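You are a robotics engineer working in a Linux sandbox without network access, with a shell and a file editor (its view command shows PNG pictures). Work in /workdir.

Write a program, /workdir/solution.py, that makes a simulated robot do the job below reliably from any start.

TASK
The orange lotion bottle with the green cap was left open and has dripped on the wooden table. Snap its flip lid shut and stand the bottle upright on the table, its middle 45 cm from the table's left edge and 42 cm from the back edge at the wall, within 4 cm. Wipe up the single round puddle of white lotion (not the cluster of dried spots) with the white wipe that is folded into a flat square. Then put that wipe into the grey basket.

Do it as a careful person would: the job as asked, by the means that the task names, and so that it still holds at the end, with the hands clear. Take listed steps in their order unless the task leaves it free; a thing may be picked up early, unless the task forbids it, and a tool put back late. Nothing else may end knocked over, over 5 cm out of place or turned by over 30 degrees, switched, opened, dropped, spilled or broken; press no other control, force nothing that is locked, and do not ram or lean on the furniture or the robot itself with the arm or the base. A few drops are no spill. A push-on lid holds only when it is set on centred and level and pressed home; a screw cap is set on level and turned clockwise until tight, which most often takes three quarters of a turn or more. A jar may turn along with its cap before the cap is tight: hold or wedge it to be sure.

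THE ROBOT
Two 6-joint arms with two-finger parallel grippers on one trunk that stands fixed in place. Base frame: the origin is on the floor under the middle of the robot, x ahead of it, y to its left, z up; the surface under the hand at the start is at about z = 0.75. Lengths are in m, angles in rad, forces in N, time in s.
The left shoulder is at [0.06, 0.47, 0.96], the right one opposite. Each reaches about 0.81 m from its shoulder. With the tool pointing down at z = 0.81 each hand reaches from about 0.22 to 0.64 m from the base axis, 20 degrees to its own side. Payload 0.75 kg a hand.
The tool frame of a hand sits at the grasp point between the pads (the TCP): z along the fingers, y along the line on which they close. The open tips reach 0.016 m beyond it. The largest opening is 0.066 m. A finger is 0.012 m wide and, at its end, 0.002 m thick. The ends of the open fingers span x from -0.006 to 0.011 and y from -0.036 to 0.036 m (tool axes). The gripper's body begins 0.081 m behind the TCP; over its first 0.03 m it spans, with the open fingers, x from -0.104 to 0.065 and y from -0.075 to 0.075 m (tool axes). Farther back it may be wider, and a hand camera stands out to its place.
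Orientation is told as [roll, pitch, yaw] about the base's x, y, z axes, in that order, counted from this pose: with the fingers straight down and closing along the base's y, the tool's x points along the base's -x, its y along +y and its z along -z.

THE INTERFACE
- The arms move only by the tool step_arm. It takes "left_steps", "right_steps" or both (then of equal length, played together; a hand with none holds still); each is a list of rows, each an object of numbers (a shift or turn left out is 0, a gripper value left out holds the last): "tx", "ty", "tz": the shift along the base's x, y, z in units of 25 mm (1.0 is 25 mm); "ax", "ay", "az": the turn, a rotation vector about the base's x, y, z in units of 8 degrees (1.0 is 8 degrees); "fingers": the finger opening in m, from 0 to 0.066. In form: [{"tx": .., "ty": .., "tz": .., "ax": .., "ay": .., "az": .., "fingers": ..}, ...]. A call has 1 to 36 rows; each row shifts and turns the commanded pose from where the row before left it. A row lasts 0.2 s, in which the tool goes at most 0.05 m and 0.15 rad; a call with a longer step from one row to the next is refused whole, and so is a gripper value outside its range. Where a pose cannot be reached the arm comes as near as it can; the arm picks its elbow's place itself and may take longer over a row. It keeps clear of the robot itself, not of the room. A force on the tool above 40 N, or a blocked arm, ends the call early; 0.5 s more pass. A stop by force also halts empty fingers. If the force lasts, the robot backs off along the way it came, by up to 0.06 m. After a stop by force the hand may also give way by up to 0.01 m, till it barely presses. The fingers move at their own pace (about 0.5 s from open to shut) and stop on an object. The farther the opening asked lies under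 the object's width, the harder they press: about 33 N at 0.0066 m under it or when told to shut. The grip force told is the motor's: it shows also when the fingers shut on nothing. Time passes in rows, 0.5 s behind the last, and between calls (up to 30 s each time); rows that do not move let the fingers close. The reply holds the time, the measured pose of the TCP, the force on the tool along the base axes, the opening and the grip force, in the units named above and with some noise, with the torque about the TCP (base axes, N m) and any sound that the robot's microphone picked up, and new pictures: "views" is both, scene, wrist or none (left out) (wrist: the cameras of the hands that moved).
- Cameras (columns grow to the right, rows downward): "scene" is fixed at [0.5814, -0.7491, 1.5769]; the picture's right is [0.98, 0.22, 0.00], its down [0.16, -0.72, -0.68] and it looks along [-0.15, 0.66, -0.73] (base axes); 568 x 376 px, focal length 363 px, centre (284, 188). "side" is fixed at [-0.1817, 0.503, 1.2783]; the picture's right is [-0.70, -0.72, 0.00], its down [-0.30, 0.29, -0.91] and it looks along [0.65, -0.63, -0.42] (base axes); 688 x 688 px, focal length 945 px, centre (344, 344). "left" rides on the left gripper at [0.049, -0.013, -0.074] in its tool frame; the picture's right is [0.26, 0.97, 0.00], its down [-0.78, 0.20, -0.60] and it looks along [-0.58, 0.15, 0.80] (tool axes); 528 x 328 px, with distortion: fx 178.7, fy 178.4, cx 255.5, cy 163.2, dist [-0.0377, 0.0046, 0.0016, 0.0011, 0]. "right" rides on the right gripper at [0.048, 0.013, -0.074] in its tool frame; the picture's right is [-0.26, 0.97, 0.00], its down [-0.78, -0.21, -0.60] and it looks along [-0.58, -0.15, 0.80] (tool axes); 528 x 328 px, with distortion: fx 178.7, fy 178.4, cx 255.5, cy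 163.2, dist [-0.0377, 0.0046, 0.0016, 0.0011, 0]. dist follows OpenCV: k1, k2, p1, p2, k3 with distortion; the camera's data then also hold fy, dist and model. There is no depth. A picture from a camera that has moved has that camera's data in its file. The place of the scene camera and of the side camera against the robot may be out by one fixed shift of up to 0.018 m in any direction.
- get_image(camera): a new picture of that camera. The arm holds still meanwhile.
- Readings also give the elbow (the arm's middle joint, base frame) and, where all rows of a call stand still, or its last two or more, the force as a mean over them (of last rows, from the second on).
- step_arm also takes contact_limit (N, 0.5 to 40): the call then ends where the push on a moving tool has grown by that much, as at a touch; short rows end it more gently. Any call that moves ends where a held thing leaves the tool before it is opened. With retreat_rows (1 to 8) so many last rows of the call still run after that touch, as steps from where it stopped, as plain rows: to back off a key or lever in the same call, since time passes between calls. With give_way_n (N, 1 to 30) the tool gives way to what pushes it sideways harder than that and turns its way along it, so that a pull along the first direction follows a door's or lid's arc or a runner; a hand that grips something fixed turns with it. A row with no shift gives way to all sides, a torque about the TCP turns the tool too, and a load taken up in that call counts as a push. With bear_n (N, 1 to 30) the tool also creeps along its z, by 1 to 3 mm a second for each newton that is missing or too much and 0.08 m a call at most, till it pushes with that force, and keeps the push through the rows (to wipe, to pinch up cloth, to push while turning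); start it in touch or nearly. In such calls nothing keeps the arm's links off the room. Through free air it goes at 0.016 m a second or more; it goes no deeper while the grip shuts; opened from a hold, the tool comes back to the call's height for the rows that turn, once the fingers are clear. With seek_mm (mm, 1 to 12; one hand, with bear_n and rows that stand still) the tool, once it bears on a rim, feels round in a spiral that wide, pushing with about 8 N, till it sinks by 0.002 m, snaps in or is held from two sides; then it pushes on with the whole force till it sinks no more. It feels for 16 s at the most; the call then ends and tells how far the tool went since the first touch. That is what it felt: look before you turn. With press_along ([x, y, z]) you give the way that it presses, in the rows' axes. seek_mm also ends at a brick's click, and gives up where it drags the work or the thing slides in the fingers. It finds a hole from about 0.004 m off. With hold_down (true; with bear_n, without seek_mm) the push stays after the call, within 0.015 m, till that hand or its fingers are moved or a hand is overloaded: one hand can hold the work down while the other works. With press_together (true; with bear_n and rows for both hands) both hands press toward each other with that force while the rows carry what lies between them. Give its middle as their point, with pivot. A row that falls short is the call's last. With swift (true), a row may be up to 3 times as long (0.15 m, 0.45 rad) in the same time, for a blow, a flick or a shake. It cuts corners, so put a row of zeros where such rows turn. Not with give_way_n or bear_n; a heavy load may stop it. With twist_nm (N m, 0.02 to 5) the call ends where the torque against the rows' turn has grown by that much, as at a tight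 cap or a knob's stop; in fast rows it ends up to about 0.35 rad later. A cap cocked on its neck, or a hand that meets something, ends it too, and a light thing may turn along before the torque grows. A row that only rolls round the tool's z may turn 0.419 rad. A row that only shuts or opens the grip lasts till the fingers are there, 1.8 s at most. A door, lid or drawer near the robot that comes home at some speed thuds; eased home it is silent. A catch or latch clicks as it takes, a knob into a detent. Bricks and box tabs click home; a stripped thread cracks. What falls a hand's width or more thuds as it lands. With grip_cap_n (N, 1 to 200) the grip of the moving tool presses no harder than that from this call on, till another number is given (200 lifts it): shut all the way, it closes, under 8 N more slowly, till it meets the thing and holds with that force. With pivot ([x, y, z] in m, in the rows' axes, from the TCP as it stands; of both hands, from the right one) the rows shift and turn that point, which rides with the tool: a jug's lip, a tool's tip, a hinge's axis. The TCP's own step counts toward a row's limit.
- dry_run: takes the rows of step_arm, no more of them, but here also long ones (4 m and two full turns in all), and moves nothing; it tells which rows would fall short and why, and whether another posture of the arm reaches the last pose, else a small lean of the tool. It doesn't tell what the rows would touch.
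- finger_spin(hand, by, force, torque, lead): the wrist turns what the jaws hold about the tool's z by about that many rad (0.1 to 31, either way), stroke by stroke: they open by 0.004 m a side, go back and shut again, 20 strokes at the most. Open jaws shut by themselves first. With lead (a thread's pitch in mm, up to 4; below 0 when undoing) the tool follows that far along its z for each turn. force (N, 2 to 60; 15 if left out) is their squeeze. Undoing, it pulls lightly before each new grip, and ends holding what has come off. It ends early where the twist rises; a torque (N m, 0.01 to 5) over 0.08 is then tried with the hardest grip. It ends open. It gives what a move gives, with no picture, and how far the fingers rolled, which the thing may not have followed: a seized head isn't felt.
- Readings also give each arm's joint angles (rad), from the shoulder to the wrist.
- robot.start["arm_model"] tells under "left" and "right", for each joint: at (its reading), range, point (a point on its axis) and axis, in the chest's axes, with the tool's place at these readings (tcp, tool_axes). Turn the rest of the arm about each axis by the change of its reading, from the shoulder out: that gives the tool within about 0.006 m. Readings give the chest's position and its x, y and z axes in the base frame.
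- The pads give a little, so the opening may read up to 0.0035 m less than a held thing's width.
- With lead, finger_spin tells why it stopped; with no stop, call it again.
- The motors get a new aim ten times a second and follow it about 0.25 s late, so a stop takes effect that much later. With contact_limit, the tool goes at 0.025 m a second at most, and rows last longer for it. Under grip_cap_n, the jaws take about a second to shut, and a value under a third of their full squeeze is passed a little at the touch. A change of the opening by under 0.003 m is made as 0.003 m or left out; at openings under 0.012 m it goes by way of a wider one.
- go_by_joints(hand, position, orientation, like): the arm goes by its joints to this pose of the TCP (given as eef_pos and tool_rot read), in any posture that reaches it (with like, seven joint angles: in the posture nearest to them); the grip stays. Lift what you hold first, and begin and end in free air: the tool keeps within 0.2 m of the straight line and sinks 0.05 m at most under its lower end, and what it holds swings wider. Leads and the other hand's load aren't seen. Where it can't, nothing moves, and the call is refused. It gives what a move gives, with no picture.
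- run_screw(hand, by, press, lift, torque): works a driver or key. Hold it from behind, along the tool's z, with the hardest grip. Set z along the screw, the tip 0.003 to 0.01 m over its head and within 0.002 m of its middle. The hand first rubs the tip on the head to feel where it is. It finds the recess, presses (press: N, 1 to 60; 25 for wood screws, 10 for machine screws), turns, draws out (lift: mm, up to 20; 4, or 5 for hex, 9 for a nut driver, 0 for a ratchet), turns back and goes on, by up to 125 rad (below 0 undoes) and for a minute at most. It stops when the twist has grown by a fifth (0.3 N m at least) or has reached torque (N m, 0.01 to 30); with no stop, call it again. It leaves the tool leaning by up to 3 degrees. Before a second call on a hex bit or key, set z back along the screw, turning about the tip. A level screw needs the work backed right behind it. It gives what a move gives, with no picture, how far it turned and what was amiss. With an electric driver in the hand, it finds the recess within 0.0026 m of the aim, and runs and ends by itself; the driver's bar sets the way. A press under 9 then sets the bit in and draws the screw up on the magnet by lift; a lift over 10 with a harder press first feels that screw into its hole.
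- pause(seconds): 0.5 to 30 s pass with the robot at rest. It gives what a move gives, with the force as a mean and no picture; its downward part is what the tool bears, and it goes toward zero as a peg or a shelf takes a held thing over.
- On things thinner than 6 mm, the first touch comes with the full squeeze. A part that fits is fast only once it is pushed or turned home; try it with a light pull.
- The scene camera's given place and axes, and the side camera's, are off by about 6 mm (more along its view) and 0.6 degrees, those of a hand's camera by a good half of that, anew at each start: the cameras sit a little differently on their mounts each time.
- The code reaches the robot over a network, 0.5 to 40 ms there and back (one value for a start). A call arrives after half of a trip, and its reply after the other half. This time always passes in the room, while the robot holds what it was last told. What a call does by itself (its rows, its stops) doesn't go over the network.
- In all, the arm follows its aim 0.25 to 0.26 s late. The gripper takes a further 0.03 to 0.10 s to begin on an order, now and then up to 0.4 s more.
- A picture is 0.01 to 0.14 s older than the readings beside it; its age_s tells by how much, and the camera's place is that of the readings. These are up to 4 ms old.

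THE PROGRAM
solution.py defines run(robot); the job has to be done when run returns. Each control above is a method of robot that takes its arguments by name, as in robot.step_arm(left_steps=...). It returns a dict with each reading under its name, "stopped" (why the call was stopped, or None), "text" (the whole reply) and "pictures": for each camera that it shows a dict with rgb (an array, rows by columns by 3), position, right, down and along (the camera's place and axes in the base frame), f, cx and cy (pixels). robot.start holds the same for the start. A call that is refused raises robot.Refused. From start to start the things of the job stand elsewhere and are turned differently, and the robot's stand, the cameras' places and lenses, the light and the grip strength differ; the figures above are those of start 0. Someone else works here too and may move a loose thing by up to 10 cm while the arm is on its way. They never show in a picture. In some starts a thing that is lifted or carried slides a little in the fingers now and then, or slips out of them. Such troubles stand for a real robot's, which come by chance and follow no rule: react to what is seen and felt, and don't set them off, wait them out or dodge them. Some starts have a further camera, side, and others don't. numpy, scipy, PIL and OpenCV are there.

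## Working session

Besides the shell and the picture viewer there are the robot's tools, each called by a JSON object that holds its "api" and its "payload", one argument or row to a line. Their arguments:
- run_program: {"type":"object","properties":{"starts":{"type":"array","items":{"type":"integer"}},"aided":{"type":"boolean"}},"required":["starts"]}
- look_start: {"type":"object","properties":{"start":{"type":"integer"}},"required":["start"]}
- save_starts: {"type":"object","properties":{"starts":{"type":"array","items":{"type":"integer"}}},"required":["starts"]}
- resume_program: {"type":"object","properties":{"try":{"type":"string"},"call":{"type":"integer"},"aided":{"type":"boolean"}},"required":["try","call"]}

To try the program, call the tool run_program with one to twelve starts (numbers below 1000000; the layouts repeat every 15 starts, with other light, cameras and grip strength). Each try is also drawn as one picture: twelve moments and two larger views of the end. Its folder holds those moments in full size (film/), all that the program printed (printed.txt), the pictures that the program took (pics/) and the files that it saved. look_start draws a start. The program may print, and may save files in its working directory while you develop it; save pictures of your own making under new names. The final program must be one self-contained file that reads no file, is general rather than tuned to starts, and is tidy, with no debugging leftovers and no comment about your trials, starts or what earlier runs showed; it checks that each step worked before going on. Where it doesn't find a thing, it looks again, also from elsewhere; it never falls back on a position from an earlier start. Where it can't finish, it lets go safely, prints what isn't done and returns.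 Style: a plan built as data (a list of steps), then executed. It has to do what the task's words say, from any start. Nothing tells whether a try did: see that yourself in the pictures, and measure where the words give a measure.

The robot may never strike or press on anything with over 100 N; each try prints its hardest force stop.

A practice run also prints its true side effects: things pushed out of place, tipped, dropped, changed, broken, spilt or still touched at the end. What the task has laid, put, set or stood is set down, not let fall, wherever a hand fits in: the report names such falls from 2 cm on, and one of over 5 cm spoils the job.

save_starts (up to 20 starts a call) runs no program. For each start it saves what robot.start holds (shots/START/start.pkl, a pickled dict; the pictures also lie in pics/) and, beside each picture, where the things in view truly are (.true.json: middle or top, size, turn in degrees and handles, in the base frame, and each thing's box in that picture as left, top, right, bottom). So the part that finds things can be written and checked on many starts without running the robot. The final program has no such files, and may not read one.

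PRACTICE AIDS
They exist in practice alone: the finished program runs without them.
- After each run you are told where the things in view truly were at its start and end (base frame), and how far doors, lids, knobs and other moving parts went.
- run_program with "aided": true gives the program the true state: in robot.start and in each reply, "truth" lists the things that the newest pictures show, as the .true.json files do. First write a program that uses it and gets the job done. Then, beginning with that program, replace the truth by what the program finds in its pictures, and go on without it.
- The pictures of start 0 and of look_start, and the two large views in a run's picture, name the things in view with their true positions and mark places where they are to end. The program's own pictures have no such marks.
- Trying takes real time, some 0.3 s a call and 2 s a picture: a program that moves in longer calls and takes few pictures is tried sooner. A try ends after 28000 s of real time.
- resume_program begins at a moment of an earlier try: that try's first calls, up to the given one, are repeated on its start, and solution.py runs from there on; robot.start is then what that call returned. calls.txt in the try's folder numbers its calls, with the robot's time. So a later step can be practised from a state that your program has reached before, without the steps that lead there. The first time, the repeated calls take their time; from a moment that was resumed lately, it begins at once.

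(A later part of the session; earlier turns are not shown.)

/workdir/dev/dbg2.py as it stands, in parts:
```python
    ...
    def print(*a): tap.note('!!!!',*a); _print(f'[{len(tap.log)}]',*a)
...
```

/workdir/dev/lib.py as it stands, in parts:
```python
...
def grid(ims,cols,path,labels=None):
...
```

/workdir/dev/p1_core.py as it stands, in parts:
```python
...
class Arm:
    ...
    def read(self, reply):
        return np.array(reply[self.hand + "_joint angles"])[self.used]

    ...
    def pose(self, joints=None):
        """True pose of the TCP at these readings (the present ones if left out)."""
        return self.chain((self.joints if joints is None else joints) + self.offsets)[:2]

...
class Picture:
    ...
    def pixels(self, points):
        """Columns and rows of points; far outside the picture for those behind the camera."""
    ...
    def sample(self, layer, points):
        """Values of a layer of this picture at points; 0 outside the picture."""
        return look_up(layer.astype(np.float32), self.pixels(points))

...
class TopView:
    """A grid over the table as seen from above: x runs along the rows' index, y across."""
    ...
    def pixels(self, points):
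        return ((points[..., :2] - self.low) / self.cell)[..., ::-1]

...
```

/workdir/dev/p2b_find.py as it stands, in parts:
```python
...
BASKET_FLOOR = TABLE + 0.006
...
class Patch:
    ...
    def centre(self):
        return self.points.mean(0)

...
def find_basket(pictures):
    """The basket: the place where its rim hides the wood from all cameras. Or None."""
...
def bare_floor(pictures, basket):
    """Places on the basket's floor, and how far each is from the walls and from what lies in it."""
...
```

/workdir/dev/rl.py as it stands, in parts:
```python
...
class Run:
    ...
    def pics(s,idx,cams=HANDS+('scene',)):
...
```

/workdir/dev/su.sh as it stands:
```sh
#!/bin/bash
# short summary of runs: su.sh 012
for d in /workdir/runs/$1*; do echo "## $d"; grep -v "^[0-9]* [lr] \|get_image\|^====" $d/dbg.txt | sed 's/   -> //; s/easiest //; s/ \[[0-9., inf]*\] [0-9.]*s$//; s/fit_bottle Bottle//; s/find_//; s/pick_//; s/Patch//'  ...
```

```bash
cd /workdir/dev; ./su.sh 013 | cut -c1-1100; cat > k1.py <<'EOF'
from rl import *
ims=[];lab=[]
for name in sys.argv[1:]:
    R=Run(name); idx=[i for i,r in enumerate(R.L) if i>90 and r.get('kw',{}).get('views') and 'right_steps' in r['kw']][-4:]
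    for p in R.pics(idx,('right',)): ims.append(cv2.resize(p.rgb,(396,246))); lab.append(f'{name} {p.i}')
grid(ims,4,'../view/a.png',lab)
EOF
python k1.py 013_start17 013_start23 013_start24 013_start26 013_start27
```

```text
## /workdir/runs/013_start17
goal [0.5726 0.0479 0.75  ];([0.4521 0.0826] yaw -90 lid 100 m 0.78);basket Box([ 0.605 -0.2  ] 9);wipe ([ 0.342 -0.041] [0.08  0.083] 0.93);puddle ([ 0.2802 -0.1793] [0.056 0.074] 0.77);take the bottle 1 0.0;([0.4492 0.0803] yaw -89 lid 100 m 0.84);([0.4493 0.0801] yaw -91 lid 100 m 0.81);carry the bottle 1 0.0;([0.3358 0.0583] yaw -99 lid 100 m 0.83);carry the bottle 1 0.0;([0.5707 0.048 ] yaw -62 lid 0 m 0.89);take the wipe 1 0.03;wipe ([ 0.3436 -0.0398] [0.08  0.082] 0.92);reach the puddle 1 0.03;lotion 0 pts;reach into the basket 80 0.78;basket_has_moved False;([0.5721 0.0497] yaw 121 lid 0 m 0.87);!!!! All steps are done.;cal [6, 6] calls 145 t None;

108 r t=181 n=14 [ 267.4 -232.5  768.2] right hand out of reach, approached as far as the arm can: row 2 (row 2: the arm would meet the robot's body; short by 0.004 m and 0.0 rad)"] 
109 r t=181 n=4 [ 266.7 -232.5  768. ] right hand out of reach, approached as far as the arm can: row 1 (row 1: the arm would meet the robot's body; short by 0.004 m and 0.0 rad)"]
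## /workdir/runs/013_start21
goal [0.5785 0.0514 0.75  ];([0.3708 0.0816] yaw 3 lid 100 m 0.74);basket Box([ 0.66 -0.25] 171);wipe ([ 0.3407 -0.0378] [0.081 0.084] 0.92);puddle ([ 0.2789 -0.1772] [0.056 0.074] 0.78);take the bottle 1 0.0;([0.37   0.0817] yaw -1 lid 100 m 0.77);([0.3698 0.0815] yaw 1 lid 100 m 0.77);carry the bottle 1 0.0;([0.3287 0.0549] yaw -98 lid 100 m 0.85);carry the bottle 1 0.0;([0.5817 0.0502] yaw -64 lid 0 m 0.82);take the wipe 1 0.03;wipe ([ 0.3413 -0.0373] [0.081 0.081] 0.93);reach the puddle 1 0.03;lotion 0 pts;reach into the basket 75 1.28;!!!! put the wipe into the basket: there is no clear way to reach into the basket;reach into the basket 75 1.28;!!!! put the wipe into the basket: there is no clear way to reach into the basket;reach into the basket 75 1.28;!!!! put the wipe into the basket: there is no clear way to reach into the basket;reach into the basket 75 1.28;!!!! put the wipe into the basket: there is no clear way to reach into the basket;reach into the basket 75 1.28;!!!! put the wipe into the basket: there is no clear way to reach into the basket;lay the wipe back 1 0.03

92 r t=146 n=7 [ 254.5 -116.2  768.3] right hand out of reach, approached as far as the arm can: row 7 (row 7: the arm would meet the robot's body; short by 0.0 m and 0.0 rad)"] 
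93 r t=148 n=15 [ 258.8 -127.4  767.8] right hand out of reach, approached as far as the arm can: row 5 (row 5: the arm would meet the robot's body; short by 0.008 m and 0.0 rad)"] 
100 r t=167 n=14 [ 268.6 -231.7  768.4] right hand out of reach, approached as far as the arm can: row 2 (row 2: the arm would meet the robot's body; short by 0.008 m and 0.0 rad)"] 
101 r t=167 n=4 [ 268.2 -232.3  768.3] right hand out of reach, approached as far as the arm can: row 1 (row 1: the arm would meet the robot's body; short by 0.007 m and 0.0 rad)"] 
102 r t=170 n=14 [ 258.1 -172.5  768.6] right hand out of reach, approached as far as the arm can: row 10 (row 10: the arm would meet the robot's body; short by 0.008 m and 0.0 rad)"] 
## /workdir/runs/013_start23
goal [0.577  0.0008 0.75  ];([0.4939 0.033 ] yaw 143 lid 100 m 0.80);basket Box([ 0.625 -0.255] 168);wipe ([ 0.3414 -0.0892] [0.081 0.083] 0.93);puddle ([ 0.281  -0.2292] [0.056 0.074] 0.78);take the bottle 3 0.0;([0.4947 0.032 ] yaw 143 lid 100 m 0.80);([0.4945 0.032 ] yaw 145 lid 100 m 0.77);carry the bottle 1 0.0;([0.3315 0.0355] yaw 81 lid 100 m 0.91);carry the bottle 3 0.02;([ 0.5839 -0.005 ] yaw 135 lid 0 m 0.83);take the wipe 1 0.03;wipe ([ 0.3416 -0.0888] [0.08  0.082] 0.93);reach the puddle 1 0.03;lotion 0 pts;reach into the basket 1 0.0;basket_has_moved False;([ 0.5839 -0.0066] yaw -47 lid 0 m 0.84);!!!! All steps are done.;cal [7, 6] calls 141 t None;

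## /workdir/runs/013_start24
goal [0.5684 0.0619 0.75  ];([0.4069 0.1421] yaw -38 lid 100 m 0.74);basket Box([ 0.56 -0.19] 75);wipe ([ 0.3356 -0.0345] [0.081 0.083] 0.94);puddle ([ 0.2764 -0.1752] [0.056 0.074] 0.78);take the bottle 3 0.0;([0.4082 0.1402] yaw -35 lid 100 m 0.67);([0.407  0.1407] yaw -35 lid 100 m 0.54);carry the bottle 1 0.0;([0.3256 0.0588] yaw -98 lid 100 m 0.87);carry the bottle 1 0.0;([0.5727 0.0612] yaw -62 lid 0 m 0.80);take the wipe 1 0.03;wipe ([ 0.3363 -0.0331] [0.081 0.082] 0.92);reach the puddle 1 0.03;lotion 0 pts;reach into the basket 19 0.3;basket_has_moved False;([0.5745 0.0605] yaw 123 lid 0 m 0.87);!!!! All steps are done.;cal [7, 6] calls 139 t None;

## /workdir/runs/013_start26
goal [0.5775 0.0972 0.75  ];([0.4783 0.1756] yaw 115 lid 100 m 0.74);basket Box([ 0.54 -0.18] 78);wipe ([0.341  0.0077] [0.08  0.083] 0.94);puddle ([ 0.2789 -0.131 ] [0.056 0.076] 0.75);take the bottle 1 0.0;([0.4784 0.1726] yaw 112 lid 100 m 0.72);([0.4768 0.1739] yaw 112 lid 100 m 0.63);carry the bottle 1 0.0;([0.3301 0.1005] yaw 74 lid 100 m 0.88);carry the bottle 1 0.0;([0.5785 0.0977] yaw 124 lid 0 m 0.81);take the wipe 6 0.05;wipe ([0.342  0.0084] [0.081 0.081] 0.90);reach the puddle 1 0.03;lotion 0 pts;reach into the basket 15 0.49;basket_has_moved False;([0.5795 0.0976] yaw -54 lid 0 m 0.81);!!!! All steps are done.;cal [7, 6] calls 133 t None;

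## /workdir/runs/013_start27
goal [0.5767 0.0505 0.75  ];([0.5168 0.115 ] yaw 8 lid 100 m 0.74);basket Box([ 0.635 -0.225] 12);wipe ([ 0.3438 -0.0382] [0.081 0.084] 0.92);puddle ([ 0.283  -0.1776] [0.056 0.074] 0.79);take the bottle 1 0.0;([0.5168 0.1127] yaw 12 lid 100 m 0.78);([0.5169 0.1129] yaw 12 lid 100 m 0.77);carry the bottle 1 0.0;([0.3238 0.0564] yaw -105 lid 100 m 0.75);carry the bottle 1 0.0;([0.5759 0.0527] yaw -65 lid 0 m 0.84);take the wipe 1 0.03;wipe ([ 0.3435 -0.0381] [0.08  0.081] 0.93);reach the puddle 1 0.03;lotion 0 pts;reach into the basket 1 0.0;basket_has_moved False;([0.5768 0.0524] yaw 116 lid 0 m 0.90);!!!! All steps are done.;cal [7, 6] calls 142 t None;
```

View /workdir/view/a.png

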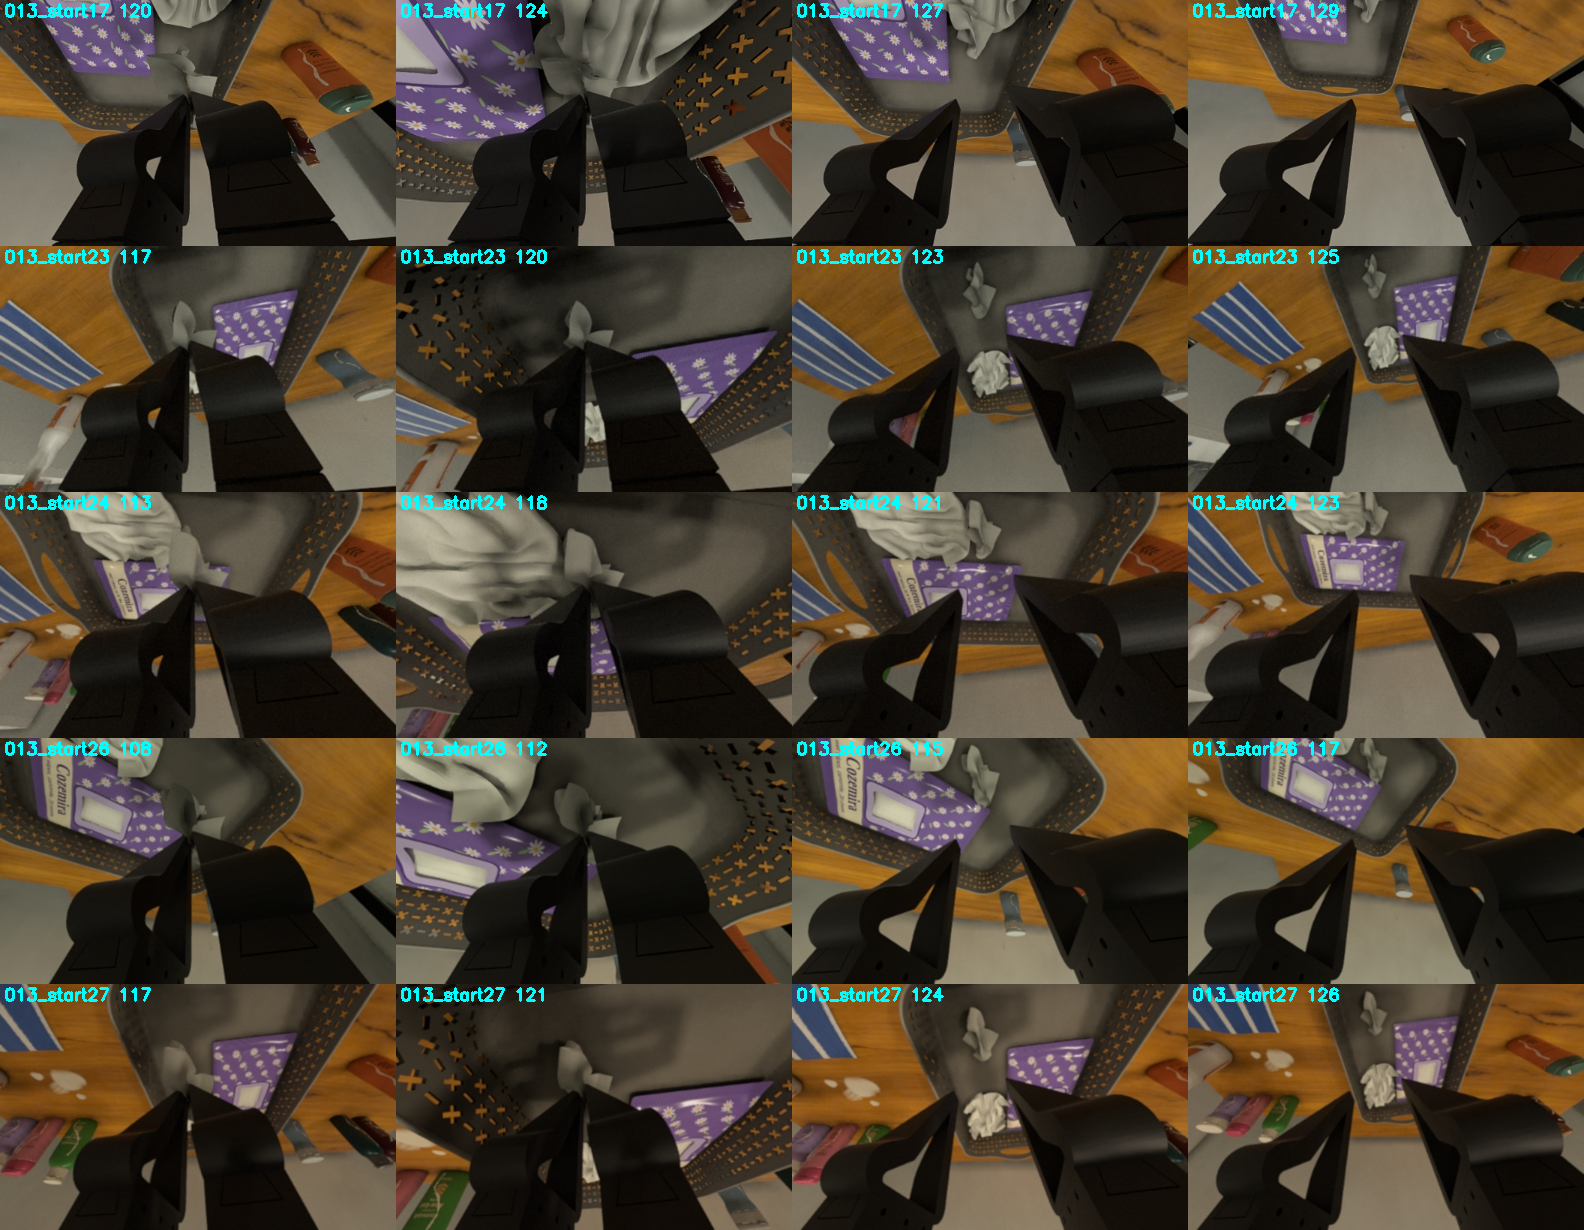

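```bash
cd /workdir/dev; cat > k2.py <<'EOF'
from rl import *
import re
ims=[];lab=[]
for name in sys.argv[1:]:
    R=Run(name); txt=open(R.dir+'/dbg.txt').read(); lines=txt.split('\n')
    m=re.findall(r'pick_puddle Patch\(\[ *([-\d.]+) +([-\d.]+)',txt)[-1]; c=np.array([float(m[0]),float(m[1])])
    k=[k for k,l in enumerate(lines) if 'find_lotion' in l][-1]; idx=[int(l.split()[0]) for l in lines[k-6:k] if "'views'" in l][-2:]
    V=TopView(c-0.08,c+0.08,0.0006)
    for p in R.pics([2],('right',))+R.pics(idx,('right',)):
        im=np.dstack([p.sample(p.rgb[...,k],V.points) for k in range(3)]).astype(np.uint8)[::-1,::-1]
        ims.append(np.ascontiguousarray(im)); lab.append(f'{name[4:]} {p.i}')
grid(ims,6,'../view/a.png',lab)
EOF
python k2.py 013_start17 013_start21 013_start23 013_start24 013_start26 013_start27; sed -n '/==== wipe up the puddle/,/==== put/p' ../runs/013_start23/dbg.txt | cut -c1-120
```

```text
==== wipe up the puddle
   -> easiest reach the puddle 1 0.03 [0.03] 0.0s
95 r t=149 n=4 [ 258.3 -160.3  834.7] tilt 8.9 yaw 38.0 roll -0.1 q [-5. 40. 29.] F [7.0, 11.1, -4.0] w 0.0029 8.4   ## 
96 r t=150 n=6 [ 258.8 -164.   788.7] tilt 9.5 yaw 37.2 roll 0.6 q [-6. 30. 30.] F [0.8, 2.8, 6.4] w 0.0029 8.5   ## bot
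97 r t=151 n=2 [ 256.7 -168.4  775.7] tilt 7.6 yaw 37.7 roll -0.4 q [-6. 30. 30.] F [-4.6, -10.9, 3.7] w 0.0029 8.0   ##
98 r t=153 n=7 [ 256.5 -168.5  767.4] tilt 7.0 yaw 37.7 roll -0.6 q [-6. 30. 30.] F [-5.6, -9.2, 8.1] w 0.0025 8.4 {'bea
99 r t=157 n=15 [ 267.1 -281.7  767.6] tilt 9.4 yaw 37.8 roll -0.4 q [-5. 16. 14.] F [4.8, 12.9, 11.4] w 0.0029 9.0 {'be
100 r t=160 n=14 [ 264.2 -178.6  767.9] tilt 7.4 yaw 37.7 roll -0.5 q [-6. 28. 28.] F [-5.1, -12.6, 8.7] w 0.0025 8.1 {'
101 r t=164 n=14 [ 293.5 -280.9  767.1] tilt 9.5 yaw 37.9 roll -0.6 q [-3. 18.  8.] F [6.5, 13.8, 12.0] w 0.0029 8.6 {'b
102 r t=167 n=14 [ 292.1 -179.8  767.3] tilt 7.4 yaw 37.6 roll -0.6 q [-5. 30. 23.] F [-7.1, -12.5, 8.4] w 0.0029 8.9 {'
103 r t=170 n=14 [ 307.4 -281.   767.5] tilt 9.6 yaw 37.8 roll -0.6 q [-2. 19.  6.] F [7.2, 14.3, 12.3] w 0.0029 8.6 {'b
104 r t=174 n=14 [ 277.2 -179.5  767.6] tilt 7.4 yaw 37.6 roll -0.5 q [-6. 29. 26.] F [-5.3, -12.1, 7.8] w 0.0029 7.8 {'
105 r t=177 n=14 [ 280.1 -280.8  767.3] tilt 9.6 yaw 37.9 roll -0.4 q [-4. 17. 11.] F [5.9, 14.3, 13.0] w 0.0029 8.9 {'b
106 r t=180 n=14 [ 249.9 -180.   767.8] tilt 7.5 yaw 37.7 roll -0.5 q [-7. 28. 31.] F [-6.0, -13.0, 8.3] w 0.0029 8.1 {'
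107 r t=184 n=14 [ 264.7 -282.   767.3] tilt 9.4 yaw 37.9 roll -0.3 q [-5. 16. 14.] F [5.9, 14.4, 10.9] w 0.0025 8.7 {'b
108 r t=187 n=14 [ 264.1 -179.1  767.6] tilt 7.4 yaw 37.6 roll -0.5 q [-6. 28. 28.] F [-5.1, -11.6, 9.1] w 0.0029 8.6 {'
109 r t=190 n=14 [ 292.9 -281.6  767.2] tilt 9.4 yaw 37.9 roll -0.6 q [-3. 18.  8.] F [7.3, 12.9, 11.8] w 0.0025 8.5 {'b
110 r t=194 n=14 [ 292.4 -177.6  767.5] tilt 7.5 yaw 37.6 roll -0.5 q [-5. 30. 23.] F [-5.8, -11.5, 8.7] w 0.0029 8.2 {'
111 r t=196 n=7 [ 291.9 -176.8  823.3] tilt 7.5 yaw 37.6 roll -0.2 q [-3. 40. 22.] F [-1.2, -1.0, -9.4] w 0.0029 8.6   #
112 r t=197 n=6 [ 350.3 -344.   895.8] tilt 8.7 yaw 44.9 roll 1.1 q [  6.  50. -24.] F [-0.3, 1.3, -9.3] w 0.0025 8.4   
113 r t=198 n=1 [ 350.7 -344.5  896.5] tilt 8.9 yaw 44.8 roll 1.1 q [  6.  50. -24.] F [0.9, 1.5, -10.4] w 0.0025 8.3 {'
114 r t=200 n=8 [279.3 -84.8 889.2] tilt 8.7 yaw 10.7 roll -1.6 q [-9. 62. 61.] F [-6.7, -12.8, -1.9] w 0.0025 8.7   ## 
115 r t=201 n=1 [279.4 -83.6 889.4] tilt 8.7 yaw 10.7 roll -1.7 q [-9. 62. 61.] F [-6.5, -14.1, -0.9] w 0.0025 8.7 {'vie
   -> find_lotion 0 pts
==== put the wipe into the basket
```

View /workdir/view/a.png

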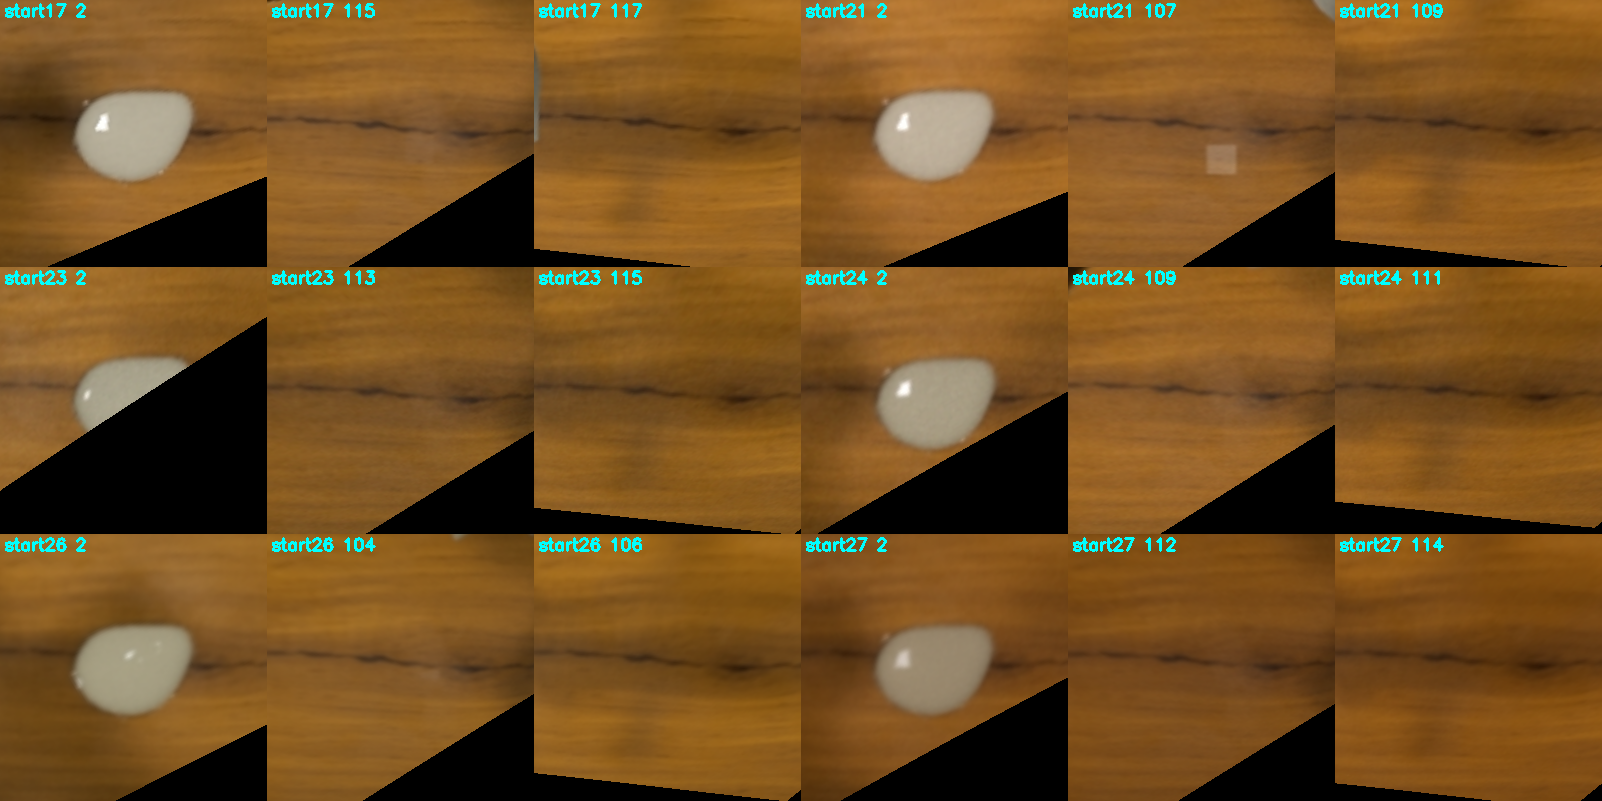

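```bash
cd /workdir/dev; cat > k3.py <<'EOF'
from rl import *
ims=[];lab=[]
for name in sys.argv[1:]:
    R=Run(name); idx=[i for i,r in enumerate(R.L) if i>90 and r.get('kw',{}).get('views') and 'right_steps' in r['kw']][-2:]
    O=R.pics(range(24)); B=find_basket(O); spots,room=bare_floor(O,B)
    w=[t for r in R.L for t in (r.get('truth') or []) if t['name']=='folded wet wipe'][-1]['centre']
    rel=R.L[idx[0]-3]; a=R.arms['right']; spot=a.pose(a.read(rel))[0]
    V=TopView(B.centre[:2]-0.22,B.centre[:2]+0.22,0.0015,BASKET_FLOOR+0.008)
    for p in R.pics(idx,('right','scene')):
        L=p.sample(p.light,spots); d=np.linalg.norm((spots-spot)[:,:2],axis=1); ok=(room>0.008)&(L>0.2)
        near=L[ok&(d<0.04)]; far=L[ok&(d>0.04)&(d<0.09)]
        print(name,p.i,p.camera,(np.array(w)-spot)[:2].round(3),len(near),np.percentile(near,[10,50,90]).round(2) if len(near) else None,len(far),np.percentile(far,[10,50,90]).round(2) if len(far) else None)
        im=np.dstack([p.sample(p.rgb[...,k],V.points) for k in range(3)]).astype(np.uint8)
        uv=np.rint(V.pixels(spots[room>0.008])).astype(int); im[uv[:,1],uv[:,0]]=(0,0,255); cv2.circle(im,tuple(np.rint(V.pixels(spot)).astype(int).tolist()),26,(255,0,255),1)
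        ims.append(np.ascontiguousarray(im[::-1,::-1])); lab.append(f'{name[4:]} {p.i} {p.camera}')
grid(ims,4,'../view/a.png',lab)
EOF
python k3.py 013_start17 013_start23 013_start24 013_start26 013_start27
```

```text
013_start17 127 scene [ 0.002 -0.   ] 66 [0.55 1.04 1.43] 172 [0.51 0.92 1.07]
013_start17 127 right [ 0.002 -0.   ] 66 [0.72 0.88 1.4 ] 172 [0.6  0.91 1.09]
013_start17 129 scene [ 0.002 -0.   ] 66 [0.54 1.06 1.38] 172 [0.52 0.94 1.08]
013_start17 129 right [ 0.002 -0.   ] 66 [0.64 0.83 1.35] 169 [0.58 0.95 1.09]
013_start23 123 scene [-0.003 -0.002] 202 [0.57 0.8  1.22] 303 [0.41 0.79 1.  ]
013_start23 123 right [-0.003 -0.002] 202 [0.53 0.81 1.23] 304 [0.62 0.79 0.96]
013_start23 125 scene [-0.003 -0.002] 202 [0.57 0.81 1.27] 304 [0.62 0.82 0.97]
013_start23 125 right [-0.003 -0.002] 202 [0.55 0.85 1.23] 301 [0.64 0.82 0.97]
013_start24 121 scene [ 0.   -0.01] 115 [0.69 1.07 1.27] 177 [0.64 0.78 0.95]
013_start24 121 right [ 0.   -0.01] 115 [0.71 1.   1.56] 176 [0.72 0.9  1.17]
013_start24 123 scene [ 0.   -0.01] 115 [0.66 1.08 1.28] 177 [0.62 0.77 0.94]
013_start24 123 right [ 0.   -0.01] 112 [0.7  1.02 1.5 ] 154 [0.77 0.92 1.15]
013_start26 115 scene [0.001 0.002] 140 [0.58 0.93 1.19] 306 [0.49 0.63 0.83]
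013_start26 115 right [0.001 0.002] 140 [0.57 0.73 1.21] 272 [0.62 0.72 0.96]
013_start26 117 scene [0.001 0.002] 140 [0.6  0.95 1.22] 306 [0.49 0.63 0.83]
013_start26 117 right [0.001 0.002] 139 [0.58 0.75 1.24] 249 [0.66 0.77 0.99]
013_start27 124 scene [-0.003 -0.002] 198 [0.47 0.72 1.19] 312 [0.67 0.8  0.98]
013_start27 124 right [-0.003 -0.002] 200 [0.57 0.86 1.36] 334 [0.58 0.84 1.06]
013_start27 126 scene [-0.003 -0.002] 198 [0.48 0.73 1.16] 312 [0.7  0.8  0.95]
013_start27 126 right [-0.003 -0.002] 200 [0.55 0.78 1.29] 326 [0.57 0.84 0.99]
```

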